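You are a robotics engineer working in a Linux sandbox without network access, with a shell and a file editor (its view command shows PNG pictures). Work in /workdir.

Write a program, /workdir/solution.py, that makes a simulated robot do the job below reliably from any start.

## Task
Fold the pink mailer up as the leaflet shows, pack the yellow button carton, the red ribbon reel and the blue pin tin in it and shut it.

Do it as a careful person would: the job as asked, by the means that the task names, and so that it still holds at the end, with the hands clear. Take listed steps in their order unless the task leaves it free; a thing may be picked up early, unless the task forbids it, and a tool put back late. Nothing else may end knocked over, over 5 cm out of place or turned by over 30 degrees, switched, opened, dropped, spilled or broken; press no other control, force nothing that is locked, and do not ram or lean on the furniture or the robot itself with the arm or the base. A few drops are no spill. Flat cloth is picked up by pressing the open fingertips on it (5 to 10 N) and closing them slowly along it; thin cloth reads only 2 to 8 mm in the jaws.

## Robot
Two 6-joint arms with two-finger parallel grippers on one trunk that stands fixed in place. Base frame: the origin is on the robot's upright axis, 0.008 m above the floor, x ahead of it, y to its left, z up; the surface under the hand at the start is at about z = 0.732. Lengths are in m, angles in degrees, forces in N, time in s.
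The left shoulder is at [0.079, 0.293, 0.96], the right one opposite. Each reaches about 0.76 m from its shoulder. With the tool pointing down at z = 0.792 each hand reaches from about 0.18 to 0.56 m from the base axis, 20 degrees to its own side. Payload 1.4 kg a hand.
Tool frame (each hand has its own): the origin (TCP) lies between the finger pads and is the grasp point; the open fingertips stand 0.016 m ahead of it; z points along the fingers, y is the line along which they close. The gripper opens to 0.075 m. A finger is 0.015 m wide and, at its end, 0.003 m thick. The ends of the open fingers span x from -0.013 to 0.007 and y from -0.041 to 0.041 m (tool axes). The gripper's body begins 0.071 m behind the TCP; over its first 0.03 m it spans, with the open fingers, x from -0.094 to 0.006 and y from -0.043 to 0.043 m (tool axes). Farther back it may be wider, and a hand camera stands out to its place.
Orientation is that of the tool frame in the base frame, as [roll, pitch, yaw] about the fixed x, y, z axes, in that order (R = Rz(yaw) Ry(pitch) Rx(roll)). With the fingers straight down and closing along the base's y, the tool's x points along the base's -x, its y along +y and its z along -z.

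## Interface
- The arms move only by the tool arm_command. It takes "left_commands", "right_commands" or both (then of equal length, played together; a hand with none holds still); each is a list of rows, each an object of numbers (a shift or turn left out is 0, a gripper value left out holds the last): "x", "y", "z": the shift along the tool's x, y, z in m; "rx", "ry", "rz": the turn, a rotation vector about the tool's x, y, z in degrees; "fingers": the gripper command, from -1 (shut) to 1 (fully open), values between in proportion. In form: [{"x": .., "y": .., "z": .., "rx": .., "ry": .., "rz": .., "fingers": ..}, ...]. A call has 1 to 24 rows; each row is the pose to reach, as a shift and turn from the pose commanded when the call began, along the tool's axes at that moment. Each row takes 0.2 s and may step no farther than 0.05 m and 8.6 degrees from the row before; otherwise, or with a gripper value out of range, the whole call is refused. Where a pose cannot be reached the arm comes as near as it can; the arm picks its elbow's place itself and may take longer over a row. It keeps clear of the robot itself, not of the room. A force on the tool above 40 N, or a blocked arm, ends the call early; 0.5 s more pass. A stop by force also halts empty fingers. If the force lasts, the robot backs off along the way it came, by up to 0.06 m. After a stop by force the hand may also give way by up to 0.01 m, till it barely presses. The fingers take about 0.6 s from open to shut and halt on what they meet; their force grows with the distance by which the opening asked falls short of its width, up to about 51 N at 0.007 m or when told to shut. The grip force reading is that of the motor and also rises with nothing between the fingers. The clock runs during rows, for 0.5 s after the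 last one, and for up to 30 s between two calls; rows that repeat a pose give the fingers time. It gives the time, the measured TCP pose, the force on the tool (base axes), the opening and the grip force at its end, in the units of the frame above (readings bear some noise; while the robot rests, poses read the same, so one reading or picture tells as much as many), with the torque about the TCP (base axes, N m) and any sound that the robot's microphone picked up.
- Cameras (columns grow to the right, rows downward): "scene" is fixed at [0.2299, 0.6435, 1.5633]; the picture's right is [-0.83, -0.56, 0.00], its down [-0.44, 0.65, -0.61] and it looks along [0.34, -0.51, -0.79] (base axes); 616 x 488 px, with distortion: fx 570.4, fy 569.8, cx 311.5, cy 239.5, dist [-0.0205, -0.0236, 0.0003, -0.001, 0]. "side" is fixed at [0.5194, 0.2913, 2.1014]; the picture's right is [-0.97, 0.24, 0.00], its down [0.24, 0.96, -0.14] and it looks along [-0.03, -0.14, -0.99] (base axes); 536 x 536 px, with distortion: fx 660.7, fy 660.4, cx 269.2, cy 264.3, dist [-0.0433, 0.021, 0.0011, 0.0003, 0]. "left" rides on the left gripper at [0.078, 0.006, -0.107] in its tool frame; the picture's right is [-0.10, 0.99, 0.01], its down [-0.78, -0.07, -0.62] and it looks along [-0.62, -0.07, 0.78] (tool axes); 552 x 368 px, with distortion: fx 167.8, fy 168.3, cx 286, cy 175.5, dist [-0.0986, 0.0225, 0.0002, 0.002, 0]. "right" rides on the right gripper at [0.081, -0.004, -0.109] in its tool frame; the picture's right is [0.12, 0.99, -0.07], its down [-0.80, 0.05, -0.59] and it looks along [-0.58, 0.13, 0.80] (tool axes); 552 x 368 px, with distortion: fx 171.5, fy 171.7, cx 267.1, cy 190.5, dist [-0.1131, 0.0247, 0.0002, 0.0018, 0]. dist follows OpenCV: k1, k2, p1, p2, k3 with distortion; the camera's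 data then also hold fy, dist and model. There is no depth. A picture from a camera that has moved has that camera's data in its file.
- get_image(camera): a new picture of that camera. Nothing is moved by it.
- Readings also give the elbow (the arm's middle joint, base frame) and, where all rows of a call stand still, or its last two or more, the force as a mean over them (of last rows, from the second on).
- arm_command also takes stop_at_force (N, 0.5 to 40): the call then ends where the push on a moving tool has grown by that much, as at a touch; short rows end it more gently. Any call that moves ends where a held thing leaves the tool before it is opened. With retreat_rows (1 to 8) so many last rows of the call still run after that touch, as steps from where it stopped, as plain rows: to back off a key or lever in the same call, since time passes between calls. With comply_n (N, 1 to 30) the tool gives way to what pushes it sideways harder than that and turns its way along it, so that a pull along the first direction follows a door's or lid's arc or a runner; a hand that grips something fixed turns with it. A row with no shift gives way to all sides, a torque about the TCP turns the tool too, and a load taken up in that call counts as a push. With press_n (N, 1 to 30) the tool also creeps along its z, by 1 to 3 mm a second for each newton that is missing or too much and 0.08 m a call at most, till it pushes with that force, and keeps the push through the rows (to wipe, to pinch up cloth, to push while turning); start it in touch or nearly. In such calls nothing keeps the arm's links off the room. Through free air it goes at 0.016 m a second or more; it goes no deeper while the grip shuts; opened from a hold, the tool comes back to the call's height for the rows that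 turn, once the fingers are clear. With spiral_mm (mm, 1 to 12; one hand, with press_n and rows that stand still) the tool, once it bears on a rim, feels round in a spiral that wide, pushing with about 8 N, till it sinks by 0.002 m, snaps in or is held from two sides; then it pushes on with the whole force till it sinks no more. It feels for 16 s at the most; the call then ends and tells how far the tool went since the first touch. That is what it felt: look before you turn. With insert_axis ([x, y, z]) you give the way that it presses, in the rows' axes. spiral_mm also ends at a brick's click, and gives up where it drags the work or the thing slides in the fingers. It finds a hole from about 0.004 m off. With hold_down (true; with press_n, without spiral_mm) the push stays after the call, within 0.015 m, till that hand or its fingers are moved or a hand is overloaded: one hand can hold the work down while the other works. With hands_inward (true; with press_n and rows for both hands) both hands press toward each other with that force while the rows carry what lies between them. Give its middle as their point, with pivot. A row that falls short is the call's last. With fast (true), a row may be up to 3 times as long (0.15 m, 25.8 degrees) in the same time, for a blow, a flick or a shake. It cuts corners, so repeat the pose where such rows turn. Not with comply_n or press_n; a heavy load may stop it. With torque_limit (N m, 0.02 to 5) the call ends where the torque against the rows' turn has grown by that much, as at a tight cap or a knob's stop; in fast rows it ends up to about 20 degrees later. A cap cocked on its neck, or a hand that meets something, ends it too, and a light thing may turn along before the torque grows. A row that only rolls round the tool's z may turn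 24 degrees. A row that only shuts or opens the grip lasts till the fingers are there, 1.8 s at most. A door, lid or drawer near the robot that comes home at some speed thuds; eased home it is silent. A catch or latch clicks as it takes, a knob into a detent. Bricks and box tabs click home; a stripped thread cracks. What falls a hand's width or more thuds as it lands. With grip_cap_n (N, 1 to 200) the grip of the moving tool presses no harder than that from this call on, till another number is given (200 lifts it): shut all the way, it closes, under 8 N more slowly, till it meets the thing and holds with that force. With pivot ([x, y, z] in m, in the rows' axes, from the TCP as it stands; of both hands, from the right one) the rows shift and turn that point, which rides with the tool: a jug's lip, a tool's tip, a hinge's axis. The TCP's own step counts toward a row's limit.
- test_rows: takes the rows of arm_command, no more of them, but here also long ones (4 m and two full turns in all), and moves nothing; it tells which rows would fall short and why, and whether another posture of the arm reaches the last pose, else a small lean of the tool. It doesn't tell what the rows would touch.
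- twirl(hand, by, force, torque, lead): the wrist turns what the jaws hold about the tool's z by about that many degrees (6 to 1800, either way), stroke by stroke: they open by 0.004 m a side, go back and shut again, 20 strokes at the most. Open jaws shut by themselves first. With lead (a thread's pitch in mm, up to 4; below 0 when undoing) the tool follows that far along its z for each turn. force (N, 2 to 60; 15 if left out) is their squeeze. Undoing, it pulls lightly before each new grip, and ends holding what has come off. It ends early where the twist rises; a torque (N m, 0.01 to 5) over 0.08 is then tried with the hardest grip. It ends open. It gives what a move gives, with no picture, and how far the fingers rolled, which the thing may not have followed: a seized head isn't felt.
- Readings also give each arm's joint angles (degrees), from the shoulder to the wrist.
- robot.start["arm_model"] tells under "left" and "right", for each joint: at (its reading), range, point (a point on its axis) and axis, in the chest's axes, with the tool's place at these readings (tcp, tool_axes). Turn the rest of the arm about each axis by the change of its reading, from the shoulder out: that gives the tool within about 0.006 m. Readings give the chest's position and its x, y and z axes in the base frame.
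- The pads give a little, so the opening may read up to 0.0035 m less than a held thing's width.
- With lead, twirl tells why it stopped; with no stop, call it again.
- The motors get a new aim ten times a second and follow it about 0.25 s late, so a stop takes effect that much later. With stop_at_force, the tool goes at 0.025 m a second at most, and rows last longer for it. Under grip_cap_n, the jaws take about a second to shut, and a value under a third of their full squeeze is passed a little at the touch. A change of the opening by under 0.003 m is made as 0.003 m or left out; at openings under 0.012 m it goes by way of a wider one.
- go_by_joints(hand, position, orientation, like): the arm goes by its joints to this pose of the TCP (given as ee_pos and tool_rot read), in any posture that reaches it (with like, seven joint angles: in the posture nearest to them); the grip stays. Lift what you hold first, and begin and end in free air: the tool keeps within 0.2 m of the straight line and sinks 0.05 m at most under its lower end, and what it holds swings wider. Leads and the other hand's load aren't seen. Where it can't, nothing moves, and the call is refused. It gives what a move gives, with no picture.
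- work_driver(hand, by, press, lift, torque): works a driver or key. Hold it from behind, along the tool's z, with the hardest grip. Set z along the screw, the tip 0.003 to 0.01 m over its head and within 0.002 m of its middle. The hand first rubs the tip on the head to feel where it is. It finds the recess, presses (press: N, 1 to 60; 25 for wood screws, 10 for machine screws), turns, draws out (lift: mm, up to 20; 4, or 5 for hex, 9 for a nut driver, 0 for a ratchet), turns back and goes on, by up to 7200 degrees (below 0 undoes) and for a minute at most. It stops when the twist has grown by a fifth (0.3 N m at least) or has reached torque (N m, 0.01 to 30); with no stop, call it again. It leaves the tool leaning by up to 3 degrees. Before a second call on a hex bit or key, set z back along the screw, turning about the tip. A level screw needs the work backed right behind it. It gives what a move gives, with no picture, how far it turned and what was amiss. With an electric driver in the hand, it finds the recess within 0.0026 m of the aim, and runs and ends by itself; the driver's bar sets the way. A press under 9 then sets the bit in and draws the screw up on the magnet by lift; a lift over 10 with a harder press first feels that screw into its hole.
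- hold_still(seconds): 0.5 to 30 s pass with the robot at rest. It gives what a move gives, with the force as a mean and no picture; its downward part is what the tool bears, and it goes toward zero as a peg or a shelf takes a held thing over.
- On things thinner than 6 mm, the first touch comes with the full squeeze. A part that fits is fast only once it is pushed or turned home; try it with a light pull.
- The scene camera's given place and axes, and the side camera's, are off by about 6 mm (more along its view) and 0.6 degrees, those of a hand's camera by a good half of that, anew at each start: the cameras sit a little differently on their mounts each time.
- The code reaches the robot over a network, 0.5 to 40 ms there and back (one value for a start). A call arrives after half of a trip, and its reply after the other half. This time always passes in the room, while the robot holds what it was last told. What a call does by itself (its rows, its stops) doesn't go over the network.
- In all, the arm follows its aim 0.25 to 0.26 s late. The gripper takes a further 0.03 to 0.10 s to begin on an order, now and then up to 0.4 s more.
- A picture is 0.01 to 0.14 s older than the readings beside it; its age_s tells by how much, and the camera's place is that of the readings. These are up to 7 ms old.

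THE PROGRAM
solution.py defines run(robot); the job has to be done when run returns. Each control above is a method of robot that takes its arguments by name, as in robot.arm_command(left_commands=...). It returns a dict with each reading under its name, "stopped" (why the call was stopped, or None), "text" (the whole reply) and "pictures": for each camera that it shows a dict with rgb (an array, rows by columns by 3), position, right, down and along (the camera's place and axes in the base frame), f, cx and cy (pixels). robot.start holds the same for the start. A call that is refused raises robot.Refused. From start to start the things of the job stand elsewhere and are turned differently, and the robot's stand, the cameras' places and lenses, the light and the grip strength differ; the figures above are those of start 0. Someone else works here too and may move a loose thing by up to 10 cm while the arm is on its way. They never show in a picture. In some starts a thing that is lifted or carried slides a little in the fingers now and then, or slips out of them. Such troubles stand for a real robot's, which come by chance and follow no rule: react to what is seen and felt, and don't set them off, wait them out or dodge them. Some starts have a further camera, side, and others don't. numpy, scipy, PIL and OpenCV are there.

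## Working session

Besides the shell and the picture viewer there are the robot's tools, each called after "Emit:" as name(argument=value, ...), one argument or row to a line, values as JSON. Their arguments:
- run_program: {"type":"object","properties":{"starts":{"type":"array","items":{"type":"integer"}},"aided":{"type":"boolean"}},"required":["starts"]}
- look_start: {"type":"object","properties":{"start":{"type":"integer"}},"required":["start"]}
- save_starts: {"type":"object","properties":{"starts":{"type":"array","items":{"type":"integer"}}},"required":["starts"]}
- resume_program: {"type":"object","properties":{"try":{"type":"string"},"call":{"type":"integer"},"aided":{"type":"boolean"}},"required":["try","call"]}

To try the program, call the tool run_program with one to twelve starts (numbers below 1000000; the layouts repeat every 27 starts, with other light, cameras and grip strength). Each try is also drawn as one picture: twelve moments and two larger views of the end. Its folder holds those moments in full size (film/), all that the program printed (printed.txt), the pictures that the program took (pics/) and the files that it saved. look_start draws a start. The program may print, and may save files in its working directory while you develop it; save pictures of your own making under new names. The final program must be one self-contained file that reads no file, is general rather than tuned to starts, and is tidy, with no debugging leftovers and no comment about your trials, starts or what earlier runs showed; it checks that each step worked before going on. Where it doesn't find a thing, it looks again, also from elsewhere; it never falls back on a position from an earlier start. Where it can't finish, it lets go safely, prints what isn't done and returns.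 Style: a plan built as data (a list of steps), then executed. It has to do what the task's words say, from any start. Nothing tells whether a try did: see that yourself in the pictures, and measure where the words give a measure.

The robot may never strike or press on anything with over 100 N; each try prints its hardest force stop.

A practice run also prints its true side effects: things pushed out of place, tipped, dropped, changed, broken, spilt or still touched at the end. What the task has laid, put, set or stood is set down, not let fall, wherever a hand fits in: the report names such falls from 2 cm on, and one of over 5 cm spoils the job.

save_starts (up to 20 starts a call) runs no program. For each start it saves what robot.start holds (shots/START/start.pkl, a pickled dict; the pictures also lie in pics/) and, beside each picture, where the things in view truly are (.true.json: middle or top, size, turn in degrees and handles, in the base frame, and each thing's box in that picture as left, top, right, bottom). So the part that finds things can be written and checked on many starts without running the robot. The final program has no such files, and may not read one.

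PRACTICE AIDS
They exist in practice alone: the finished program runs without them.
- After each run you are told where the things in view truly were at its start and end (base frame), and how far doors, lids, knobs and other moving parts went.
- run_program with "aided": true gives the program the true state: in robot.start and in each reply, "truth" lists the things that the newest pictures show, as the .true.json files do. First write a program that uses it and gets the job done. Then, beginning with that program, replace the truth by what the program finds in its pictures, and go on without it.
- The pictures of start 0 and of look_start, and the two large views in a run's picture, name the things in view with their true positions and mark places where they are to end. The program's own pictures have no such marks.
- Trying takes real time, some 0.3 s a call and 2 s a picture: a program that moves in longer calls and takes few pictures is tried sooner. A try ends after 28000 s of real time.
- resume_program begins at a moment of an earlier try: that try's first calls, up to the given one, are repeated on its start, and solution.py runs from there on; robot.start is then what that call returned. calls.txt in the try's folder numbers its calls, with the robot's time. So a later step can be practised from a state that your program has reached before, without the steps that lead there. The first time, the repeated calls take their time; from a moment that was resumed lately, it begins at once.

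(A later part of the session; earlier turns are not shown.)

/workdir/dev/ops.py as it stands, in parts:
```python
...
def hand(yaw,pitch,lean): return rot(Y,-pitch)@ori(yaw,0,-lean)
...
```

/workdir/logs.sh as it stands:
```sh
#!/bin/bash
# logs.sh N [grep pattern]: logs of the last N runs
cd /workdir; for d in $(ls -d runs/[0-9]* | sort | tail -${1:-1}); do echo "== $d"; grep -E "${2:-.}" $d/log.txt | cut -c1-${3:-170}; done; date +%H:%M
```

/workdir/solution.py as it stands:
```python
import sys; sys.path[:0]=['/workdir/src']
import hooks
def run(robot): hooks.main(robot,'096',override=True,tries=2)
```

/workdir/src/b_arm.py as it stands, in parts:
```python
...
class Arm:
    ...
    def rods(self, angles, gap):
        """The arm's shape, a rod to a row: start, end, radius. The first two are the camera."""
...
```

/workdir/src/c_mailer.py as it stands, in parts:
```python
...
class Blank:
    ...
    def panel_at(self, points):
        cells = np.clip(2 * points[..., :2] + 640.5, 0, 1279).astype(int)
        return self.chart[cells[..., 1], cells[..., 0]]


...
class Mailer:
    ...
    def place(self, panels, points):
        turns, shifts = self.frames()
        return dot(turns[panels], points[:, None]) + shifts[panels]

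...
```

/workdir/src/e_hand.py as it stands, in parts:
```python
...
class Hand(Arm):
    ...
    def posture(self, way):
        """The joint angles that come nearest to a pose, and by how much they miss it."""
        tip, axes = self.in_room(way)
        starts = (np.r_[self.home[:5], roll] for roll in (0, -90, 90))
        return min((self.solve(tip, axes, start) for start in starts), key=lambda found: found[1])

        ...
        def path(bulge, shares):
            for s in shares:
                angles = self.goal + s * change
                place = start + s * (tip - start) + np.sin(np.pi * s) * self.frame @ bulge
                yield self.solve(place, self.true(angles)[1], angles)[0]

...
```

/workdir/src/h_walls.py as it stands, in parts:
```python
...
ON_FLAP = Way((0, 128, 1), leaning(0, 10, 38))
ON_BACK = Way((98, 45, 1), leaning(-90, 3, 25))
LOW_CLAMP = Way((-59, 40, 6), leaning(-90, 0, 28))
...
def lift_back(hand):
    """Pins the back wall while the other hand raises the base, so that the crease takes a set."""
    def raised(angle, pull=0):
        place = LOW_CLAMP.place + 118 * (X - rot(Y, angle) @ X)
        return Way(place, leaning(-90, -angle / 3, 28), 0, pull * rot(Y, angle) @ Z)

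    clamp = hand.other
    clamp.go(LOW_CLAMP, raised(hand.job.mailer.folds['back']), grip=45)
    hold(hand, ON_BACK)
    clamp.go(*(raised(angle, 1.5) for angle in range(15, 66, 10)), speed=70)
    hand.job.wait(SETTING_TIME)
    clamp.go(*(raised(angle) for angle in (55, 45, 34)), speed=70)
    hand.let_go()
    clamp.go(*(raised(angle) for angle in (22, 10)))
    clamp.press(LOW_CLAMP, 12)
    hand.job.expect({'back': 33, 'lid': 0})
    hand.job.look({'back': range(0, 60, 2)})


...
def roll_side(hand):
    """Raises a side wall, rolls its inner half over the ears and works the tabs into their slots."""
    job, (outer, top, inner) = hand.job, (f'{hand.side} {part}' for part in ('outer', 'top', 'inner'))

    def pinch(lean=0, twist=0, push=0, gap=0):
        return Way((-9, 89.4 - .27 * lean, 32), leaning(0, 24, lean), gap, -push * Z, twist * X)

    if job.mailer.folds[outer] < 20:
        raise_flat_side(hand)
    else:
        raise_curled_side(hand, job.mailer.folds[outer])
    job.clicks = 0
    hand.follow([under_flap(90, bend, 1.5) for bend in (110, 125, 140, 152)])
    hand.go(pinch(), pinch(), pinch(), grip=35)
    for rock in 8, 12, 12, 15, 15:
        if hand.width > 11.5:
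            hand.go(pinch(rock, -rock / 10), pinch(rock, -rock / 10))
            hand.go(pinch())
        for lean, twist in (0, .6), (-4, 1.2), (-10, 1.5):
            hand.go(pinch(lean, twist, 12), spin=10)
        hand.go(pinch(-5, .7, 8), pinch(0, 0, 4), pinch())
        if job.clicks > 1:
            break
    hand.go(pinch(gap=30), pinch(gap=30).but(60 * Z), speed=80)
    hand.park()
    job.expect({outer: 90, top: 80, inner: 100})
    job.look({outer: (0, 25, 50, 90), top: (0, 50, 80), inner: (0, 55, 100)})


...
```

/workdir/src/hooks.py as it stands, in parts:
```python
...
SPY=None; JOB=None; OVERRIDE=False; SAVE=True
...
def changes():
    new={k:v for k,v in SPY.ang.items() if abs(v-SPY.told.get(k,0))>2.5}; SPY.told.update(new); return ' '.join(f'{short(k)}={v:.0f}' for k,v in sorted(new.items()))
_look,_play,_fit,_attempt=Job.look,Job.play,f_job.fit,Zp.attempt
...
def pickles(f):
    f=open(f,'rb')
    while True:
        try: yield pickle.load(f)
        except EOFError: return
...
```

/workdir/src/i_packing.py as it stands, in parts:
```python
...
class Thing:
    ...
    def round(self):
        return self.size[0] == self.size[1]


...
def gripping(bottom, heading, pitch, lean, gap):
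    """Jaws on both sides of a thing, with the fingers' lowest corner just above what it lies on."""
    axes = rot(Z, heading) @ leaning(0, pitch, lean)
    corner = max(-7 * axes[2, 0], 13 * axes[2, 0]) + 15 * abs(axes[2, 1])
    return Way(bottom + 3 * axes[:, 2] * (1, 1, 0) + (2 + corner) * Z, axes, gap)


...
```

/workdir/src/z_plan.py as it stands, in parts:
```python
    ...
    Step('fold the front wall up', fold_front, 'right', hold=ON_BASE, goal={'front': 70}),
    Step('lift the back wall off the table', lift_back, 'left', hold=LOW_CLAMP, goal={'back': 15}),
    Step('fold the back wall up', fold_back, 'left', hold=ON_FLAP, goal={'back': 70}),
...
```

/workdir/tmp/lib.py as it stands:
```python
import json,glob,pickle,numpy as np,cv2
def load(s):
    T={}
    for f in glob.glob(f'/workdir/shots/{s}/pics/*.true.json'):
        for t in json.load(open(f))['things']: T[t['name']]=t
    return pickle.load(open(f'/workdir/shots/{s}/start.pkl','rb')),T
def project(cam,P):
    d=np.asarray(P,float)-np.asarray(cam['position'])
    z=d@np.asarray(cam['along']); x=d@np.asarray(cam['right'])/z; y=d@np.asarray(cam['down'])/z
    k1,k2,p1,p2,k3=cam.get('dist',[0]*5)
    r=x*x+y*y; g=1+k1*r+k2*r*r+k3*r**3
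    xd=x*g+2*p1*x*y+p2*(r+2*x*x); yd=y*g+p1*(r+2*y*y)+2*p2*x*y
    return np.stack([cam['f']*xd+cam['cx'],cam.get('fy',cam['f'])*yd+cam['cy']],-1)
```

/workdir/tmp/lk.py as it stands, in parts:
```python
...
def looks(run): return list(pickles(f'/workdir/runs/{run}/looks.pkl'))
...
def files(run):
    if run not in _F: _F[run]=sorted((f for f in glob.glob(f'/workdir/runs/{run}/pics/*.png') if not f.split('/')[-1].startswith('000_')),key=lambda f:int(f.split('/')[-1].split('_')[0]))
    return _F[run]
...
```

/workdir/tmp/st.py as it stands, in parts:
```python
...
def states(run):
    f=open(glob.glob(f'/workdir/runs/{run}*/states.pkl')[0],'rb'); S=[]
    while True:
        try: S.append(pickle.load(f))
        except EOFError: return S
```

```bash
cd /workdir && sed -i "s/lift_back, 'left'/lift_back, 'right'/" src/z_plan.py && sed -i "s/ON_BACK = Way((98, 45, 1), leaning(-90, 3, 25))/ON_BACK = Way((100, 50, 1), leaning(-90, 10, 38))/; s/leaning(-90, -angle \/ 3, 28)/leaning(-90, -angle \/ 4, 28)/; s/range(15, 66, 10)/range(10, 71, 10)/; s/for angle in (55, 45, 34)/for angle in (58, 47, 36)/" src/h_walls.py && OMP_NUM_THREADS=1 python3 tmp/dry.py 4 5 "product((375,420,470),(60,200),(-10,5,20))"; grep "roll_side\|raise_" runs/098_start7/moves.txt | cut -c1-130 | head -40; grep EXTRA runs/098_start7/log.txt
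```

```text
{4: 'lift_back'}
(375, 60, -10) 
(375, 60, 5) 
(375, 60, 20) 
(375, 200, -10) 
(375, 200, 5) 
(375, 200, 20) 4:rJ-5
(420, 60, -10) 
(420, 60, 5) 
(420, 60, 20) 
(420, 200, -10) 4:lJ4-5
(420, 200, 5) 
(420, 200, 20) 4:rJ-13
(470, 60, -10) 4:lJ4-9
(470, 60, 5) 
(470, 60, 20) 4:rJ-7
(470, 200, -10) 4:lJ4-11
(470, 200, 5) 4:rJ-12,lJ4-4
(470, 200, 20) 4:rJ-24,rZ-4
#361 raise_flat_side:183 l -15,241,60 e-3,-0,-0 f1,-1,-0 g0 c-0,1,0,-0 
#362 raise_flat_side:184 r -60,45,12 e-1,4,-2 f0,-0,-0 g2 c-1,-3,12,1 Router=6
#363 raise_flat_side:185 l -14,211,12 e-2,-0,2 f1,-1,-2 g0 c-1,-3,12,1 
#364 raise_flat_side:186 r -59,41,6 e0,1,-0 f-1,-1,0 g2 c1,-0,1,1 Linner=4 Louter=8 Ltop=4 Router=1
#365 raise_flat_side:187 r -60,43,2 e-1,3,-4 f-0,-1,-11 g2 c1,-0,0,1 
#366 raise_flat_side:187 r -60,43,3 e-1,3,-3 f-0,-1,-11 g2 c1,-0,0,1 
#367 raise_flat_side:189 l -10,208,31 e2,4,-0 f1,-3,1 g0 c1,-0,0,1 Linner=8 Louter=13 Ltop=9
#368 raise_flat_side:189 l -10,190,55 e2,1,2 f0,-3,-2 g0 c1,-0,0,1 Linner=14 Louter=17 Ltop=20
#369 raise_flat_side:189 l -12,166,77 e0,-2,2 f0,-3,-1 g0 c1,-0,0,1 Linner=12 Louter=32 Ltop=25
#370 raise_flat_side:189 l -13,143,93 e-1,-2,-0 f0,-3,0 g0 c1,-0,0,1 Louter=49 Ltop=22
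#371 raise_flat_side:189 l -13,116,104 e-1,-1,-0 f0,-4,-0 g0 c1,-0,0,1 Lbear=83 Linner=8 Louter=66
#372 raise_flat_side:189 l -12,92,102 e-1,-0,-1 f-0,-3,-1 g12 c1,-0,0,1 Lbear=88 Louter=84 Ltop=17
#373 raise_flat_side:189 l -11,80,93 e-2,1,-0 f0,-2,-2 g33 c1,-0,0,1 Lbear=91 Lfear=90 Linner=12 Louter=90 Ltop=27
#374 raise_flat_side:189 l -8,78,81 e-0,-3,1 f-1,-2,-1 g54 c1,-0,0,1 Ltop=43
#375 raise_flat_side:189 l -7,82,69 e0,-2,1 f-0,-1,-2 g72 c1,-0,0,1 Ltop=60
#376 raise_flat_side:189 l -6,82,59 e1,-1,1 f-1,-1,-2 g72 c1,-0,0,1 Linner=18 Louter=86 Ltop=73
#377 roll_side:216 l -8,75,49 e1,-2,0 f-0,0,-2 g56 c1,-0,0,1 back=80 Lbear=98 Linner=37 Louter=89 Ltop=69
#378 roll_side:216 l -9,78,42 e2,2,1 f-0,0,-2 g46 c1,-0,0,1 Lbear=89 Linner=61
#379 roll_side:216 l -9,78,35 e2,0,1 f-1,0,-2 g35 c1,-0,0,1 Linner=74
#380 roll_side:216 l -9,80,32 e3,-1,2 f-0,1,-3 g28 c1,-0,0,1 Linner=86
#381 roll_side:217 l -9,86,31 e-0,-3,-1 f1,2,1 g9 c1,-0,1,1 Linner=113 Ltop=66
#382 roll_side:223 l -12,88,30 e-3,-2,-2 f0,3,-11 g9 c1,-0,0,1 
#383 roll_side:223 l -12,89,30 e-3,-2,-2 f-2,2,-10 g9 c1,-0,0,1 
#384 roll_side:223 l -11,90,30 e-2,-2,-2 f-3,2,-10 g12 c1,-0,0,1 Linner=109 Ltop=71
#385 roll_side:224 l -10,87,30 e-1,-3,-2 f-0,2,2 g8 c1,-0,0,1 Linner=120 Ltop=60
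#386 roll_side:223 l -12,88,30 e-3,-1,-2 f-1,2,-10 g8 c1,-0,0,1 
#387 roll_side:223 l -12,89,29 e-3,-1,-3 f-2,2,-10 g9 c1,-0,0,1 Linner=116 Ltop=64
#388 roll_side:223 l -11,90,29 e-2,-2,-3 f-3,2,-10 g12 c1,-0,0,1 Linner=108 Ltop=72
#389 roll_side:224 l -10,86,31 e-1,-3,-1 f0,2,2 g8 c1,-0,0,1 Linner=120 Ltop=60
#390 roll_side:223 l -12,88,30 e-3,-1,-2 f-1,3,-10 g8 c1,-0,0,1 
#391 roll_side:223 l -12,89,30 e-3,-1,-2 f-2,2,-10 g9 c1,-0,0,1 Linner=116 Ltop=64
#392 roll_side:223 l -12,91,29 e-3,-1,-3 f-3,3,-10 g12 c1,-0,0,1 back=83 Linner=107 Ltop=73
#393 roll_side:224 l -10,86,30 e-1,-3,-2 f0,2,2 g8 c1,-0,0,1 Linner=120 Ltop=60
#394 roll_side:223 l -12,89,29 e-3,-0,-3 f-1,3,-9 g8 c1,-0,0,1 
#395 roll_side:223 l -12,90,29 e-3,-1,-3 f-2,3,-10 g9 c1,-0,0,1 Linner=116 Ltop=64
#396 roll_side:223 l -11,91,29 e-2,-1,-3 f-3,2,-10 g12 c1,-0,0,1 Linner=108 Ltop=73
#397 roll_side:224 l -10,87,30 e-1,-2,-2 f0,2,2 g8 c1,-0,0,1 Linner=120 Ltop=60
#398 roll_side:223 l -12,88,29 e-3,-1,-3 f-0,3,-10 g8 c1,-0,0,1 
#399 roll_side:223 l -12,90,29 e-3,-1,-3 f-2,3,-10 g9 c1,-0,0,1 Linner=116 Ltop=64
#400 roll_side:223 l -11,91,29 e-2,-1,-3 f-3,2,-10 g12 c1,-0,0,1 Linner=107 Ltop=73
```

```bash
cd /workdir && sed -n 60,90p dev/ops.py | cut -c1-330; grep -l -i "click" runs/0[6-9]*/printed.txt runs/0[6-9]*/log.txt 2>/dev/null | tail -20
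```

```text
def flap_way(alpha,bend,f=0):
    D=lambda a:np.array([0,*sc(a)[::-1]]); phi=alpha+bend
    C=np.array([-12,93.3,0])+63.1*D(alpha)+6.6*D(alpha+bend/2); R=hand(0,24,I(phi,(60,130,200,250),(40,25,15,0)))
    edge=C+60*D(phi)+22*R[:,2]*(0,1,1)-9*D(180-40); face=C+40*D(phi)-I(phi,(150,220),(4.5,1.5))*D(phi+90); k=I(phi,(50,80),(0,1)); p=edge+k*(face-edge); p[2]=max(p[2],3)
    return rear(p,R,I(phi,(110,170),(0,72)) if phi<190 else 95-p[1]+I(phi,(190,230),(14,0)),Y,f*D(phi+90))
CLAMP=Way((-59,40,6),hand(-90,0,28))
def clamp(g,h,CLAMP=CLAMP):
    g.C=CLAMP; g.fix(); w=CLAMP.but((-6,0,0),gap=50); g.swing(**{h:side(h)(back_off(w,95))}); go(g,h,w,80); go(g,h,[CLAMP.but(gap=12),CLAMP],grip=25); g.truth('clamp')
def tilt(g,h,deg,about=100):
    T=rot(X,-deg); go(g,h,Way(about*Y+T@(CLAMP.p-about*Y),T@CLAMP.R),30,10); g.truth('tilt')
def seat(g,h): go(g,h,g.C,30,10); g.press(h,side(h)(g.C),12); g.truth('seat'); g.fix()
def lid_way(th,r,v=58,f=0,n=0): return Way(on('back',dict(back=th),(59+r,v,n+I(th,(20,90),(-25,-3)))),hand(0,I(th,(20,100),(25,0)),42),0,f*rot(Y,-th)@Z)
def nudge(g,h):
    g.swing(**{h:side(h)(lid_way(66,195,170))}); go(g,h,[lid_way(66,195),lid_way(80,195,f=.5),lid_way(98,195,f=.5)],90); g.truth('nudge')
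    go(g,h,[lid_way(74,195),lid_way(74,195,170)],90); g.look('rel'); park(g,h)
def flap(g,h):
    o=OTHER[h]; tilt(g,o,8); w=flap_way(10,8); g.swing(**{h:side(h)(w.but((0,30,50)))})
    go(g,h,[w.but((0,28,8)),w]); g.truth('under'); seat(g,o)
    for ab in(((16,16),(24,24),(35,30),(50,34),(65,36),(80,40),(90,48)),((90,65),(90,80),(90,95),(90,110),(90,125),(90,140),(90,152))):
        if not sweep(g,h,[flap_way(*x,1.5) for x in ab],ab[-1],grip=45): return False
    W=lambda lean=0,m=0,f=0,gap=0:Way((-9,89.4-lean*.27,32),hand(0,24,lean),gap,(0,0,-f),m*X)
    T=lambda t:g.truth(f'{t} {g.last[h+"_gripper_force"]} {g.arm[h].width:.1f} {turn(g.axes.T@g.arm[h].tip()[1]@hand(0,20,0).T).round(1)}')
    go(g,h,[W()]*3,grip=35); T('pinch')
    for l,m in((0,.6),(-2,1),(-4,1.2),(-7,1.4),(-10,1.5)): go(g,h,W(l,m,12)); T('roll')
    go(g,h,[W(-5,.7,8),W(0,0,4),W()]); T('back'); go(g,h,[W(gap=30),W(gap=30).but(60*Z)],80); g.truth('rel')
    if g.ang['outer'+h[0].upper()]<80 and 'truth' in g.robot.start: return False
    t=side(h)(Way((-12,87,67),hand(0,22,0),3)); g.move(**{h:t.but(18*Z)}); g.creep(h,t); g.truth('top')
    for f in(10,16,22): g.move(keep=True,**{h:t.but(-2*Z,force=-f*Z)}); g.truth(f)
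    g.move(**{h:[t.but(force=-15*Z),t,t.but(40*Z)]}); g.look('rel'); park(g,h); return True
def unclamp(g,h): w=g.C.but((-4,0,0),gap=40); go(g,h,[g.C,w,back_off(w,95)],80); park(g,h)
def tuck_way(l,t,gap=0,out=0,m=0,n=0):
runs/079_start7/log.txt
runs/080_start7/log.txt
runs/091_start20/log.txt
```

```bash
cd /workdir && for r in 080_start7 091_start20; do echo == $r; grep -n -i "pinch\|roll\|back \|click\|rel\|top \|152" runs/$r/log.txt | cut -c1-190 | tail -22; done; sed -n 1,3p runs/098_start7/calls.txt; grep -c . runs/098_start7/calls.txt
```

```text
== 080_start7
13:roll 35.2 8.6 [0.7 0.4 0.6] @307.3 c -1,1,0 8,0  | l -8,92,30 e-3,3,-2 F1,-1,1 g9
14:roll 35.4 8.8 [2.6 0.6 0.4] @308.1 c -1,1,0 8,0 innerL=110 outerL=90 topL=71 | l -7,93,30 e-2,3,-2 F-0,2,12 g9
15:roll 39.3 9.4 [4.4 0.8 0.9] @308.8 c -1,1,0 8,0 innerL=108 topL=73 | l -8,93,30 e-3,3,-2 F-0,1,12 g9
16:roll 34.9 10.9 [7.4 1.  1.5] @310.0 c -1,1,0 8,0 innerL=103 topL=77 | l -8,93,30 e-3,2,-2 F2,2,12 g11
17:EXTRA {'heard': 'click, click'}
18:roll 34.8 12.5 [10.2  1.1  1.8] @311.3 c -1,1,0 8,0 innerL=100 topL=81 | l -8,95,29 e-3,3,-3 F-2,3,11 g12
19:back 30.0 8.9 [-0.   0.1  0.4] @313.0 c -1,1,0 8,0 back=87 innerL=102 topL=79 | l -6,90,29 e-1,1,-3 F2,-3,-3 g9
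20:rel @314.7 c -1,1,0 8,0  | l -3,89,95 e2,-1,3 F0,-0,-2 g30
21:top @318.9 c -1,1,0 8,0 lid=-2 | l -7,86,67 e-2,-1,-0 F1,-0,2 g4
27:rel @324.2 c -1,1,0 8,0  | l -4,84,110 e1,-3,3 F0,0,-2 g4
34:(90, 152) [ 0. -3.  9.] @375.2 c 6,5,0 12,0 innerR=80 outerR=88 topR=79 | r -7,-81,28 e-2,0,-1 F-2,2,-2 g29
35:pinch 20.8 9.6 [1.  0.7 0.4] @376.5 c 6,5,0 11,0 innerR=109 topR=69 | r -8,-84,30 e-3,6,-3 F0,1,0 g10
36:roll 32.2 8.7 [-0.3  1.1  0.5] @377.2 c 6,4,0 11,0 outerR=90 | r -11,-88,27 e-6,2,-5 F1,3,4 g9
37:roll 32.8 8.9 [-2.7  1.   0.7] @378.0 c 6,4,0 11,0 innerR=108 topR=72 | r -11,-88,27 e-6,2,-5 F-2,-0,11 g9
38:roll 36.2 9.4 [-4.5  1.1  0.3] @378.7 c 6,4,0 11,0 innerR=106 topR=74 | r -12,-88,27 e-7,2,-5 F-2,0,11 g9
39:roll 36.3 11.0 [-7.4  1.2 -0.5] @379.9 c 6,4,0 11,0 innerR=101 topR=79 | r -11,-89,27 e-6,2,-5 F-0,-1,10 g11
40:EXTRA {'heard': 'click, click'}
41:roll 38.7 12.8 [-10.1   1.3  -0.9] @381.2 c 6,4,0 11,0 innerR=96 topR=84 | r -11,-89,27 e-6,3,-5 F-3,-2,12 g13
42:back 30.5 8.9 [0.5 0.5 0.9] @382.8 c 6,4,0 11,0  | r -9,-85,28 e-4,4,-4 F3,4,-0 g9
43:rel @384.7 c 6,4,0 11,0 topR=83 | r -5,-86,92 e0,4,0 F-0,1,-2 g30
44:top @388.9 c 6,4,0 11,0  | r -5,-87,68 e0,0,1 F1,-0,1 g3
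50:rel @394.4 c 6,4,0 11,0  | r -5,-87,107 e0,0,0 F0,1,-2 g3
== 091_start20
4:#132 138s [2] prise left back ok 375,161,1 back=18
9:#232 229s   look q0.64 -1.5,-0.5,-0.6 back -1/18
11:#263 270s [5] fold_back left ok 375,160,1 back=82
12:#283 295s [6] fold_ear left back ok 375,160,1 back=72 Lbear=85
14:#340 356s [8] fold_ear right back ok 375,161,1 Rbear=84
16:#386 409s [10] straighten_back left ok 376,159,1 front=90 back=82
17:#412 440s EXTRA {'heard': 'click, click'}
18:#419 446s   look q0.81 0.9,-0.2,-0.7 Lfear 80/90 Lbear 82/90 Ltop 89/79 Linner -0/100
19:#419 446s [11] roll_side left ok 377,156,1 back=88 Lfear=90 Louter=90 Ltop=79 Linner=100 Lbear=90
22:#442 467s   look q0.91 0.9,-0.3,-0.7 Ltop 70/81
23:#492 518s   look q0.84 0.5,0.1,-0.5 front 98/90 Ltop 89/81 Linner 92/98 Rfear 79/87 Rtop 85/56 Rinner 26/57
24:#492 518s [13] roll_side right FAIL the right outer crease stands at 51 degrees 382,156,1 Router=52 Rtop=56 Rinner=57
25:#518 545s [13] roll_side right FAIL Trouble('the right hand is caught on something')['roll_side:176', 'follow:170'] 382,156,1 Router=39 Rtop=91 Rinner=29 Rbear=89
26:#527 556s   look q0.87 0.8,0.4,-0.1 Ltop 74/81 Rinner 54/47
27:#559 589s [13] roll_side right FAIL Trouble('the right hand is caught on something')['roll_side:176', 'follow:170'] 384,159,1 Router=33 Rtop=82 Rinner=42
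1 0.0 s get_image
2 0.1 s get_image
3 0.1 s get_image
453
```

```bash
cd /workdir && python3 - <<'EOF'
p='src/h_walls.py'; s=open(p).read()
a=s.index('    for rock in 8, 12, 12, 15, 15:'); b=s.index('    hand.go(pinch(gap=30), pinch(gap=30).but(60')
s=s[:a]+'''    for rock in 8, 12, 15:
        if hand.width > 11.5:
            hand.go(pinch(rock, -rock / 10), pinch(rock, -rock / 10))
            hand.go(pinch())
        for lean in range(0, 25, 3):
            hand.go(pinch(-lean, interp(lean, (0, 4, 24), (.6, 1.2, 2.4)), 12), spin=10)
            if job.clicks > 1:
                break
        hand.go(pinch(-lean / 2, .7, 8), pinch(0, 0, 4), pinch())
        if job.clicks > 1:
            break
'''+s[b:]
open(p,'w').write(s)
p='src/hooks.py'; s=open(p).read()
s=s.replace("abs(v-SPY.told.get(k,0))>2.5}","abs(v-SPY.told.get(k,0))>(1 if 'top' in k else 2.5)}")
open(p,'w').write(s)
EOF
sed -i "s/'096'/'098'/" solution.py
```

```text
(no output)
```

Emit:
resume_program(
  try="098_start7",
  call=360,
  aided=true,
)

```text
start 7: the program ran to its end; ended at 915 s after 423 calls; force stops 0; side effects: none; picture: runs/099_start7/film.png
truly, at the start (base frame, m): pink mailer middle [0.348, 0.094, 0.741], turned -79.0 degrees; yellow button carton middle [0.457, -0.227, 0.757], turned 136.0 degrees; pink mailer inside top [0.352, 0.095, 0.742], turned -79.0 degrees; red ribbon reel middle [0.307, -0.225, 0.758], turned 7.0 degrees; blue pin tin middle [0.376, -0.238, 0.756], turned 52.0 degrees; pink mailer front wall middle [0.259, 0.077, 0.741], turned to 0.0 degrees (shut 90.0, open 0.0); pink mailer right front ear middle [0.283, -0.037, 0.741], turned to -0.0 degrees (shut 90.0, open 0.0); notions board middle [0.373, -0.232, 0.744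], turned -87.0 degrees; pink mailer right outer wall middle [0.372, -0.028, 0.741], turned to -0.0 degrees (shut 90.0, open 0.0); pink mailer right wall top middle [0.379, -0.063, 0.741], turned to 0.0 degrees (shut 90.0, open 0.0); pink mailer right inner wall middle [0.385, -0.096, 0.741], turned to 0.0 degrees (shut 90.0, open 0.0); pink mailer left front ear middle [0.237, 0.191, 0.741], turned to -0.0 degrees (shut 90.0, open 0.0); pink mailer back wall middle [0.437, 0.112, 0.741], turned to -0.0 degrees (shut 90.0, open 0.0); pink mailer left outer wall middle [0.323, 0.217, 0.741], turned to -0.0 degrees (shut 90.0, open 0.0); pink mailer right back ear middle [0.458, -0.002, 0.741], turned to 0.0 degrees (shut 90.0, open 0.0); pink mailer left wall top middle [0.316, 0.251, 0.741], turned to 0.0 degrees (shut 90.0, open 0.0)
truly, at the end (base frame, m): pink mailer middle [0.424, 0.062, 0.741], turned -101.0 degrees; yellow button carton middle [0.415, 0.01, 0.751], turned 168.0 degrees; red ribbon reel middle [0.446, 0.108, 0.751], turned 37.0 degrees; blue pin tin middle [0.407, 0.077, 0.75], turned 126.0 degrees; pink mailer left wall top middle [0.441, 0.15, 0.805], turned to 77.1 degrees (shut 90.0, open 0.0); pink mailer right wall top middle [0.407, -0.027, 0.804], turned to 82.9 degrees (shut 90.0, open 0.0); pink mailer left lid wing middle [0.434, 0.144, 0.804], turned to 88.5 degrees (shut 90.0, open 0.0); pink mailer right lid wing middle [0.404, -0.017, 0.804], turned to 92.4 degrees (shut 90.0, open 0.0); pink mailer left outer wall middle [0.441, 0.154, 0.773], turned to 89.7 degrees (shut 90.0, open 0.0); pink mailer right outer wall middle [0.406, -0.03, 0.773], turned to 89.6 degrees (shut 90.0, open 0.0); pink mailer left inner wall middle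 [0.44, 0.147, 0.775], turned to 102.1 degrees (shut 90.0, open 0.0); pink mailer right inner wall middle [0.408, -0.023, 0.774], turned to 96.4 degrees (shut 90.0, open 0.0); notions board middle [0.373, -0.232, 0.744], turned -87.0 degrees; pink mailer lid middle [0.428, 0.061, 0.825], turned to 67.0 degrees (shut 90.0, open 0.0); pink mailer tuck flap middle [0.372, 0.072, 0.819], turned to 103.9 degrees (shut 90.0, open 0.0); pink mailer front wall middle [0.366, 0.073, 0.772], turned to 89.4 degrees (shut 90.0, open 0.0)
truly, parts that move: pink mailer front wall turns from 90 (shut) to 0 (open) degrees: 0 at the start, 0 to 91.2 on the way, 89.4 at the end; pink mailer right front ear turns from 90 (shut) to 0 (open) degrees: -0 at the start, -0.4 to 150.7 on the way, 89.5 at the end; pink mailer right outer wall turns from 90 (shut) to 0 (open) degrees: -0 at the start, -0 to 90.5 on the way, 89.6 at the end; pink mailer right wall top turns from 90 (shut) to 0 (open) degrees: 0 at the start, 0 to 98.2 on the way, 82.9 at the end; pink mailer right inner wall turns from 90 (shut) to 0 (open) degrees: 0 at the start, 0 to 102.7 on the way, 96.4 at the end; pink mailer left front ear turns from 90 (shut) to 0 (open) degrees: -0 at the start, -0.4 to 149.5 on the way, 89.6 at the end; pink mailer back wall turns from 90 (shut) to 0 (open) degrees: -0 at the start, -0 to 144.7 on the way, 91.2 at the end; pink mailer left outer wall turns from 90 (shut) to 0 (open) degrees: -0 at the start, -0 to 90.4 on the way, 89.7 at the end
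pack the red ribbon reel: the red ribbon reel is not where it belongs
fold the right lid wing in: left hand out of reach, approached as far as the arm can
shut the lid: the lid crease stands at 85 degrees
shut the lid: the lid crease stands at 67 degrees
```

```bash
cd /workdir && ./logs.sh; grep "roll_side" runs/099_start7/moves.txt | cut -c1-120 | head -40
```

```text
== runs/099_start7
#360 375s resumed 11 375.4 0.0,0.0,0.0,0.0,-0.1,-0.1
#387 408s EXTRA {'the left forearm leant on something, up to 6 N': '', 'heard': 'click, click'}
#388 409s EXTRA {'the left forearm leant on something, up to 6 N': ''}
#394 413s   look q0.84 1.6,-0.5,-0.4 Lbear 81/90 Ltop 80/73 Linner 99/106
#394 413s [11] roll_side left ok 379,102,10 Lfear=90 back=88 Louter=90 Ltop=73 Linner=106 Lbear=90
#394 413s [12] lock_side left ok 379,102,10
#400 419s   look q0.90 2.0,-0.8,-0.4
#405 422s   look q0.90 1.2,-0.3,-0.2 Ltop 62/73
#413 429s   look q0.88 0.7,-0.2,-0.4 Rbear 93/87
#447 467s EXTRA {'heard': 'click, click'}
#454 472s   look q0.86 1.5,-0.5,0.2 Rtop 55/83
#454 472s [13] roll_side right ok 376,101,10 Router=90 Rtop=83 Rinner=96
#454 472s [14] lock_side right ok 376,101,10
#459 476s [15] shift_box right ok 378,28,1
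#465 480s   look q0.84 1.8,-0.2,-0.2 Ltop 64/73
#469 480s   look q0.83 1.9,-0.2,-0.3 Ltop 67/73 Rfear 83/90 Rtop 76/83
#484 504s   look q0.79 0.6,-0.3,-0.1 Ltop 59/73
#494 516s [16] pack right ok 387,38,12
#514 549s   look q0.77 2.3,-1.6,-0.7 Rtop 76/83
#524 560s   look q0.80 1.1,-0.9,0.3 Ltop 61/73
#524 560s [17] pack right FAIL the red ribbon reel is not where it belongs 399,49,1
#529 566s   look q0.89 1.0,0.2,0.1 Rinner 89/96
#534 573s   look q0.88 2.7,0.1,0.1
#544 588s   look q0.84 0.8,0.1,-0.6 Rtop 77/83
#554 600s   look q0.76 1.1,0.5,0.1 Ltop 61/73
#554 600s [17] pack right ok 425,63,-7
#559 606s   look q0.83 1.5,-0.2,-0.4 Linner 100/106 Rtop 77/83 Rinner 90/96
#564 614s   look q0.89 1.7,0.6,-0.4 Ltop 66/73
#574 632s   look q0.75 0.8,-0.4,-0.4 Rtop 76/83
#575 634s EXTRA {'the right forearm leant on something, up to 5 N': ''}
#576 636s EXTRA {'the right forearm leant on something, up to 5 N': ''}
#584 642s   look q0.82 1.3,-0.0,-0.5 Ltop 63/73 Linner 99/106
#584 642s [18] pack right ok 425,62,-7
#590 651s EXTRA {'left hand out of reach, approached as far as the arm can': 'row 1 (row 1: the arm would meet the other arm; short by 0.019 m and 2.0 degrees)'}
#590 651s [19] fold_wing right FAIL Trouble('left hand out of reach, approached as far as the arm can')['hold:29', 'go:127', 'play:45'] 423,62,-8
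#591 652s EXTRA {'left hand out of reach, approached as far as the arm can': 'row 1 (row 1: the arm would meet the other arm; short by 0.013 m and 2.0 degrees)'}
#601 666s   look q0.90 0.8,0.0,-0.6 Ltop 65/73
#639 702s [19] fold_wing right ok 423,64,-7 Rwing=93
#645 708s   look q0.89 1.3,0.8,-0.6 Linner 99/106 Rtop 73/83
#658 718s   look q0.79 -0.0,-0.6,-0.7 Ltop 65/73
#683 744s   look q0.84 -0.1,-2.1,-0.6 Ltop 69/77
#683 744s [20] fold_wing left ok 423,63,-8 Ltop=77 Linner=102 Lwing=88
#694 771s [21] bend_tuck left ok 425,62,-9 tuck=60
#700 777s   look q0.86 1.6,-0.3,-0.3 Ltop 70/77 Rtop 75/83 Rinner 89/96
#729 815s   look q0.88 0.8,-0.8,-0.4 Ltop 70/77 Rtop 70/83
#729 815s [22] fold_tuck right ok 425,64,-8 tuck=102
#761 870s   look q0.92 0.9,-0.1,-0.6 Lfear 83/90
#761 870s [23] shut_lid right FAIL the lid crease stands at 85 degrees 419,60,-11 lid=91
#783 915s   look q0.75 0.4,-0.1,-0.1 lid 86/67 tuck 89/104
#783 915s [23] shut_lid right FAIL the lid crease stands at 67 degrees 422,63,-11 lid=67 tuck=104
#783 915s GAVE UP
#783 915s end real 897 cpu 63
17:50
#377 roll_side:216 l -8,75,50 e1,-1,2 f-0,-0,-2 g56 c0,-1,0,1 back=80 Lbear=95 Linner=35 Ltop=71
#378 roll_side:216 l -9,76,42 e2,-0,1 f0,1,-2 g46 c0,-1,0,1 Lbear=89 Linner=57
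#379 roll_side:216 l -9,77,36 e2,-1,2 f-0,1,-3 g35 c0,-1,0,1 Linner=72 Ltop=69
#380 roll_side:216 l -9,78,32 e3,-2,2 f0,2,-3 g28 c0,-1,0,1 Linner=84 Ltop=68
#381 roll_side:217 l -9,86,31 e-0,-4,-1 f1,2,2 g9 c0,-1,0,1 Linner=113 Ltop=66
#382 roll_side:223 l -12,88,30 e-3,-2,-2 f-0,2,-11 g9 c0,-1,0,1 
#383 roll_side:223 l -12,88,30 e-3,-2,-2 f-1,2,-10 g9 c0,-1,0,1 Louter=90 Ltop=64
#384 roll_side:223 l -12,89,30 e-3,-2,-2 f-2,3,-11 g10 c0,-1,0,1 Ltop=67
#385 roll_side:223 l -12,90,29 e-3,-2,-3 f-3,3,-10 g11 c0,-1,0,1 back=83 Linner=108 Ltop=72
#386 roll_side:223 l -12,91,29 e-3,-2,-3 f-3,3,-10 g13 c1,-0,0,1 Linner=103 Ltop=77
#387 roll_side:223 l -12,92,30 e-3,-2,-2 f-4,4,-10 g15 c-0,0,0,1 Linner=101 Ltop=80
#388 roll_side:226 l -10,86,29 e-1,-3,-3 f-0,2,3 g9 c-0,0,0,1 back=87 Linner=107 Ltop=73
#389 roll_side:229 l -7,88,95 e2,-2,3 f-1,-1,-2 g30 c-0,0,0,1 
#390 roll_side:230 l -2,192,128 e-2,2,-2 f0,-0,0 g0 c-0,0,0,1 
#435 roll_side:216 r -7,81,54 e2,5,5 f0,-1,-4 g58 c-4,-0,0,0 Rtop=91
#436 roll_side:216 r -7,81,51 e2,4,2 f1,-2,-5 g55 c-4,-0,0,0 Rinner=24 Rtop=86
#437 roll_side:216 r -8,75,42 e3,-2,1 f0,0,-4 g48 c-4,-0,0,0 Rinner=45 Rtop=78
#438 roll_side:216 r -8,77,32 e3,-0,-2 f-1,1,-2 g35 c-4,-0,0,0 Router=89 Rtop=98
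#439 roll_side:216 r -8,80,31 e4,-0,2 f-1,1,-2 g28 c-4,-0,0,0 Rinner=52
#440 roll_side:217 r -8,84,31 e1,-5,-1 f-0,1,1 g19 c-3,-0,0,0 Rinner=68 Rtop=94
#441 roll_side:220 r -8,85,33 e1,-2,1 f1,-1,0 g14 c-3,-0,0,1 Rinner=96 Rtop=75
#442 roll_side:221 r -8,86,32 e1,-3,0 f-1,-1,0 g13 c-4,-0,0,0 Rtop=73
#443 roll_side:223 r -11,88,30 e-2,-2,-2 f-1,0,-12 g13 c-4,-0,0,0 Rinner=99
#444 roll_side:223 r -11,89,30 e-2,-1,-2 f-2,0,-12 g13 c-4,-0,0,0 
#445 roll_side:223 r -11,89,31 e-2,-2,-1 f-2,1,-12 g14 c-4,-0,0,0 Rfear=93 Rtop=72
#446 roll_side:223 r -11,93,30 e-2,1,-2 f-2,3,-11 g12 c-4,-0,0,0 Rfear=90 Rinner=103 Rtop=78
#447 roll_side:223 r -11,94,30 e-2,2,-2 f-3,3,-11 g14 c-4,-0,0,0 Rinner=97 Rtop=84
#448 roll_side:226 r -8,89,31 e1,-0,-1 f0,1,1 g9 c-4,-0,0,0 
#449 roll_side:229 r -7,90,93 e2,0,1 f-1,-1,-0 g30 c-4,-0,0,0 
#450 roll_side:230 r 0,192,129 e0,2,-1 f-0,-0,0 g0 c-4,-0,0,0 
```

```bash
cd /workdir && grep "pack\|seek\|shift" runs/099_start7/moves.txt | cut -c1-110 | head -52
```

```text
#455 shift_box:196 l -61,48,5 e-2,8,-2 f1,-0,-1 g2 c-2,7,1,1 
#470 pack:168 r 72,253,97 e1,1,-1 f-1,-1,0 g72 c-2,0,0,0 
#475 pack:170 r 67,254,33 e-4,2,-3 f0,-1,1 g72 c-2,-1,0,0 
#476 pack:171 r 70,254,19 e-1,0,-1 f-0,-0,1 g72 c-2,-1,0,0 
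#477 pack:171 r 72,253,13 e1,0,1 f-0,-1,0 g72 c-2,-1,0,0 
#478 pack:172 r 72,253,12 e-0,0,-0 f-0,0,1 g46 c-2,-1,0,0 
#479 pack:180 r 74,253,108 e2,-0,1 f0,1,-0 g46 c-2,-1,0,0 
#480 pack:180 r -2,47,100 e-1,-2,-2 f1,1,1 g46 c8,16,0,9 
#485 pack:180 r -5,54,30 e-5,4,-3 f-0,-1,1 g46 c-1,0,0,0 
#486 pack:183 r -3,52,14 e-3,2,-2 f-0,-0,1 g46 c-1,-2,0,1 
#487 pack:183 r -1,51,9 e-1,2,2 f-0,-1,-1 g46 c-1,-3,0,1 
#488 pack:185 r -1,49,7 e-0,0,0 f0,-0,0 g55 c-3,-5,0,2 
#489 pack:186 r 4,47,108 e4,-2,1 f-0,0,0 g20 c-3,-5,0,2 
#490 pack:187 r -13,-44,109 e2,1,-1 f-0,-1,0 g0 c-3,-5,0,2 
#500 pack:168 r -134,236,97 e0,1,-1 f0,-2,1 g70 c-1,1,0,0 
#505 pack:170 r -138,233,36 e-4,-2,-1 f1,-1,-1 g70 c-2,1,0,0 
#506 pack:171 r -134,234,20 e-2,-0,-2 f-0,0,2 g70 c-2,1,0,0 
#507 pack:171 r -133,235,13 e0,0,-0 f0,-1,2 g70 c-2,1,0,0 
#508 pack:172 r -134,234,12 e-1,0,-1 f-1,1,4 g49 c-2,1,0,0 
#509 pack:180 r -131,237,108 e3,2,0 f-0,-1,0 g49 c-2,1,0,0 
#510 pack:180 r 21,-48,100 e-2,-0,-2 f-0,1,1 g49 c-1,2,4,0 lid=-2
#515 pack:180 r 17,-47,28 e-5,1,-5 f0,0,1 g49 c-2,2,6,-0 
#516 pack:183 r 24,-46,17 e0,2,-0 f-1,-1,-0 g49 c14,10,0,-8 
#517 pack:183 r 28,-49,15 e6,-1,8 f-0,-2,-2 g49 c14,11,0,-8 
#518 pack:185 r 29,-51,15 e7,-3,8 f-0,-1,-2 g58 c11,12,0,-10 lid=-6
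#519 pack:186 r 25,-48,109 e3,-0,2 f-0,0,-0 g20 c10,11,0,-10 lid=-1
#520 pack:187 r -14,-45,109 e1,0,-1 f-0,-0,0 g0 c10,11,0,-10 
#530 pack:168 r 9,-34,87 e-2,2,-3 f-1,0,1 g71 c-1,-0,2,-0 
#535 pack:170 r 11,-32,25 e-3,5,-4 f-0,-0,1 g71 c-3,-0,5,-0 
#536 pack:171 r 12,-34,12 e-2,2,-2 f0,-0,0 g71 c-1,-0,7,1 
#537 pack:171 r 15,-37,9 e1,-0,3 f0,-1,-1 g71 c4,3,5,-0 
#538 pack:172 r 14,-38,6 e0,-2,1 f0,0,0 g49 c11,3,0,1 
#539 pack:180 r 16,-39,104 e2,-2,4 f0,-0,-1 g49 c11,3,0,1 
#540 pack:180 r 21,-45,98 e-1,3,-4 f-0,0,1 g49 c11,3,0,1 
#545 pack:180 r 18,-44,28 e-4,4,-5 f-0,0,1 g49 c9,6,0,-5 
#546 pack:183 r 23,-45,15 e-1,2,-1 f-0,-0,0 g49 c14,8,0,-7 
#547 pack:183 r 27,-47,14 e4,1,6 f-1,-2,-2 g49 c14,9,0,-8 
#548 pack:185 r 28,-49,15 e6,-1,7 f-1,-1,-2 g58 c12,10,0,-8 lid=-6
#549 pack:186 r 26,-49,110 e3,-1,3 f-0,-0,-0 g20 c11,9,0,-8 lid=-1
#550 pack:187 r -11,-48,110 e4,-3,-0 f-0,-0,0 g0 c11,9,0,-8 
#560 pack:168 r -12,299,96 e1,1,-1 f-0,-1,1 g70 c-1,-0,0,0 
#565 pack:170 r -16,304,34 e-3,2,-2 f-0,-1,1 g70 c-2,-1,0,0 
#566 pack:171 r -15,302,19 e-2,0,-1 f0,1,1 g70 c-2,-1,0,0 
#567 pack:171 r -13,302,12 e0,0,-0 f-0,0,1 g70 c-2,-1,0,0 
#568 pack:172 r -12,303,11 e1,1,-1 f-0,1,2 g45 c-2,-1,0,0 
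#569 pack:180 r -12,303,106 e1,1,-1 f-0,1,1 g45 c-2,-1,0,0 
#570 pack:180 r -17,-7,98 e-1,0,-3 f0,1,1 g45 c-2,-1,0,0 
#575 pack:180 r -3,-22,51 e13,-15,19 f-1,1,-4 g45 c-1,0,0,0 
#576 pack:183 r -9,-11,20 e6,-5,4 f-1,0,-0 g45 c-1,0,0,0 lid=-10
#577 pack:183 r -12,-8,12 e5,-1,6 f-1,0,-2 g45 c-1,0,0,0 
#578 pack:185 r -14,-8,7 e2,-1,0 f-1,1,-0 g54 c0,0,1,0 
#579 pack:186 r -14,-7,107 e2,0,1 f-0,0,-0 g20 c-1,0,0,0 lid=-1
```

View /workdir/runs/099_start7/film.png

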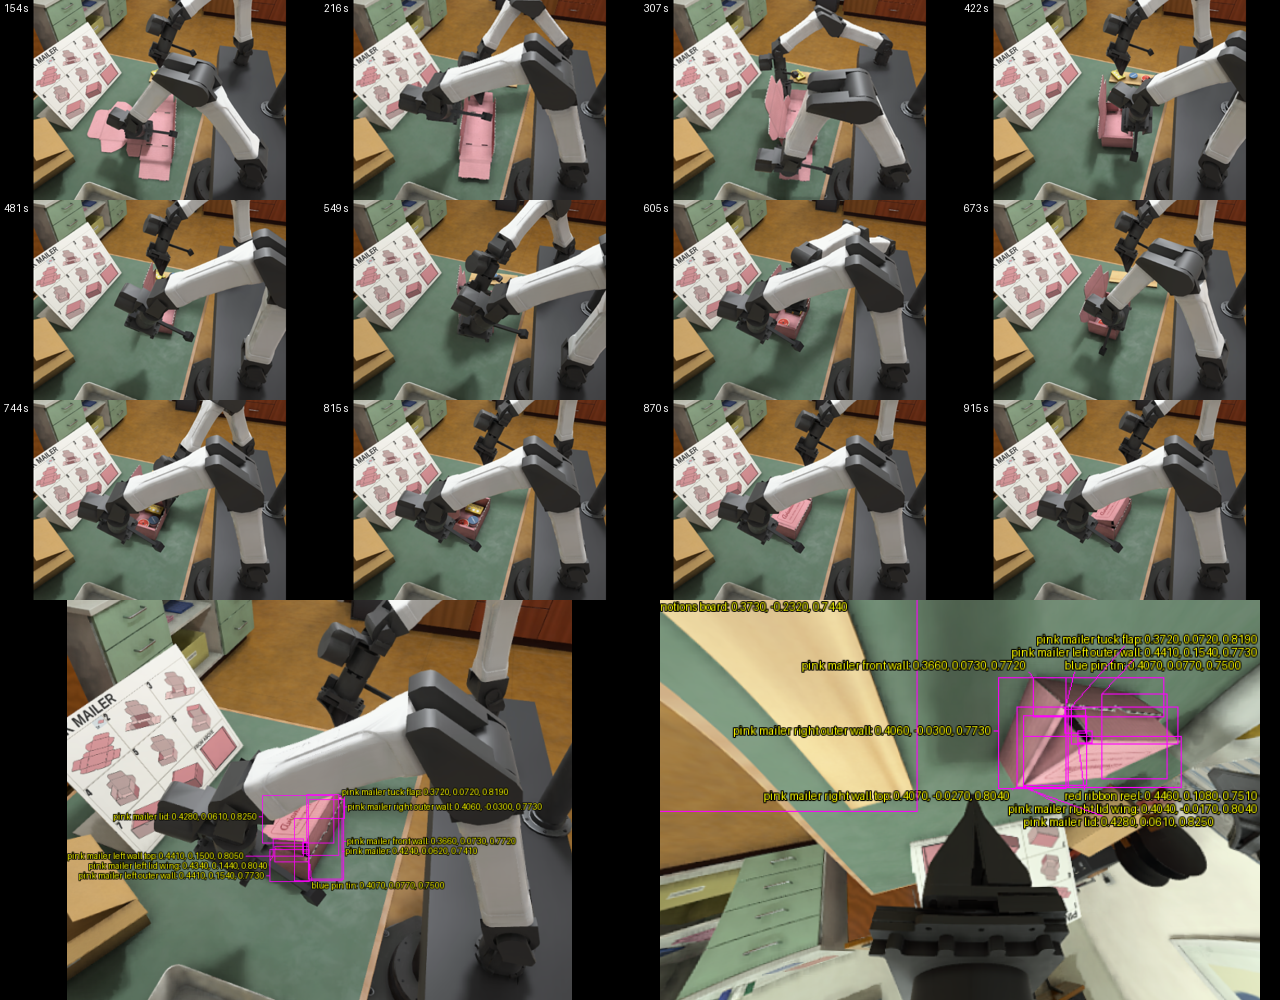

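```bash
cd /workdir && cat > tmp/pk.py <<'EOF'
import sys; sys.path[:0]=['/workdir/src','/workdir/tmp']
from hooks import *
S={d['i']:d for d in pickles('/workdir/runs/099_start7/states.pkl')}
def dense(m):
    g=np.array(list(product(range(-120,294,3),range(-222,223,3),[0.]))); g=g[BLANK.panel_at(g)<255]; pn=BLANK.panel_at(g)
    return np.c_[m.place(pn,g),np.full(len(g),1.5)],pn
def near(h,q,gap,B,pn,n=3):
    R=h.rods(q,gap); o=B[:,None,:3]-R[:,:3]; sp=R[:,3:6]-R[:,:3]; o-=np.clip(dot(o,sp)/dot(sp,sp),0,1)[...,None]*sp; D=norm(o,axis=-1)-R[:,6]-1.5
    return [f'r{j}:{D[:,j].min():.0f} {BLANK.names[pn[D[:,j].argmin()]]}' for j in np.argsort(D.min(0))[:n]]
if __name__=='__main__':
  for i,t in zip((16,17,18),THINGS):
    job=S[i]['job']; h=job.hands['right']; B,pn=dense(job.mailer); u,v,*o=t.berth; d=gripping(np.array([u,v,0]),*o,0)
    print(t.name,{k:round(job.mailer.folds[k]) for k in('back','lid','tuck')})
    for z in (95,26,0):
        q,m=h.posture(d.but(z*Z)); print(z,q.round(),round(m,1),near(h,q,50,B,pn,4))
EOF
python3 tmp/pk.py; python3 - <<'EOF'
import sys; sys.path[:0]=['/workdir/src','/workdir/tmp']
from lk import *
L=looks('099_start7'); print([ (d['n'],[v['picture']['n'] for v in d['views']][0]) for d in L][:14]); print(len(files('099_start7')),files('099_start7')[:2],L[-1]['views'][-1]['picture']['n'])
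EOF
```

```text
yellow button carton {'back': 89, 'lid': 2, 'tuck': 0}
95 [ 47.  28.  98.  37. 114.  45.] 0.0 ['r5:24 tuck', 'r6:41 right top', 'r7:41 right top', 'r8:41 right top']
26 [ 47.  36. 104.  24. 114.  45.] 0.0 ['r7:7 right inner', 'r8:7 right inner', 'r9:7 right inner', 'r6:7 right inner']
0 [ 47.  40. 105.  19. 114.  45.] 0.0 ['r12:2 base', 'r13:2 base', 'r14:2 base', 'r15:2 base']
red ribbon reel {'back': 89, 'lid': 0, 'tuck': 0}
95 [ 48.  33.  95.  14.  85. -10.] 0.0 ['r5:6 tuck', 'r6:15 lid', 'r7:15 lid', 'r8:15 lid']
26 [ 48.  41. 100.   1.  85. -10.] 0.0 ['r5:6 lid', 'r1:13 front', 'r16:15 tuck', 'r6:15 back']
0 [ 48.  45. 101.  -3.  85. -10.] 0.0 ['r1:3 front', 'r13:3 base', 'r14:3 base', 'r15:3 base']
blue pin tin {'back': 91, 'lid': -3, 'tuck': 0}
95 [ 40.  50.  60.  53.  65. -37.] 0.0 ['r5:13 tuck', 'r4:15 tuck', 'r3:17 tuck', 'r7:24 lid']
26 [ 41.  55.  68.  41.  65. -36.] 0.0 ['r16:-33 tuck', 'r17:7 tuck', 'r5:11 lid', 'r12:12 front']
0 [ 41.  57.  69.  37.  65. -36.] 0.0 ['r16:-33 tuck', 'r6:2 base', 'r9:2 base', 'r7:2 base']
[(394, 0), (400, 4), (405, 8), (413, 12), (454, 16), (459, 20), (465, 24), (469, 28), (474, 32), (484, 36), (494, 40), (499, 44), (504, 48), (514, 52)]
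157 ['/workdir/runs/099_start7/pics/400_side.png', '/workdir/runs/099_start7/pics/433_scene.png'] 155
```

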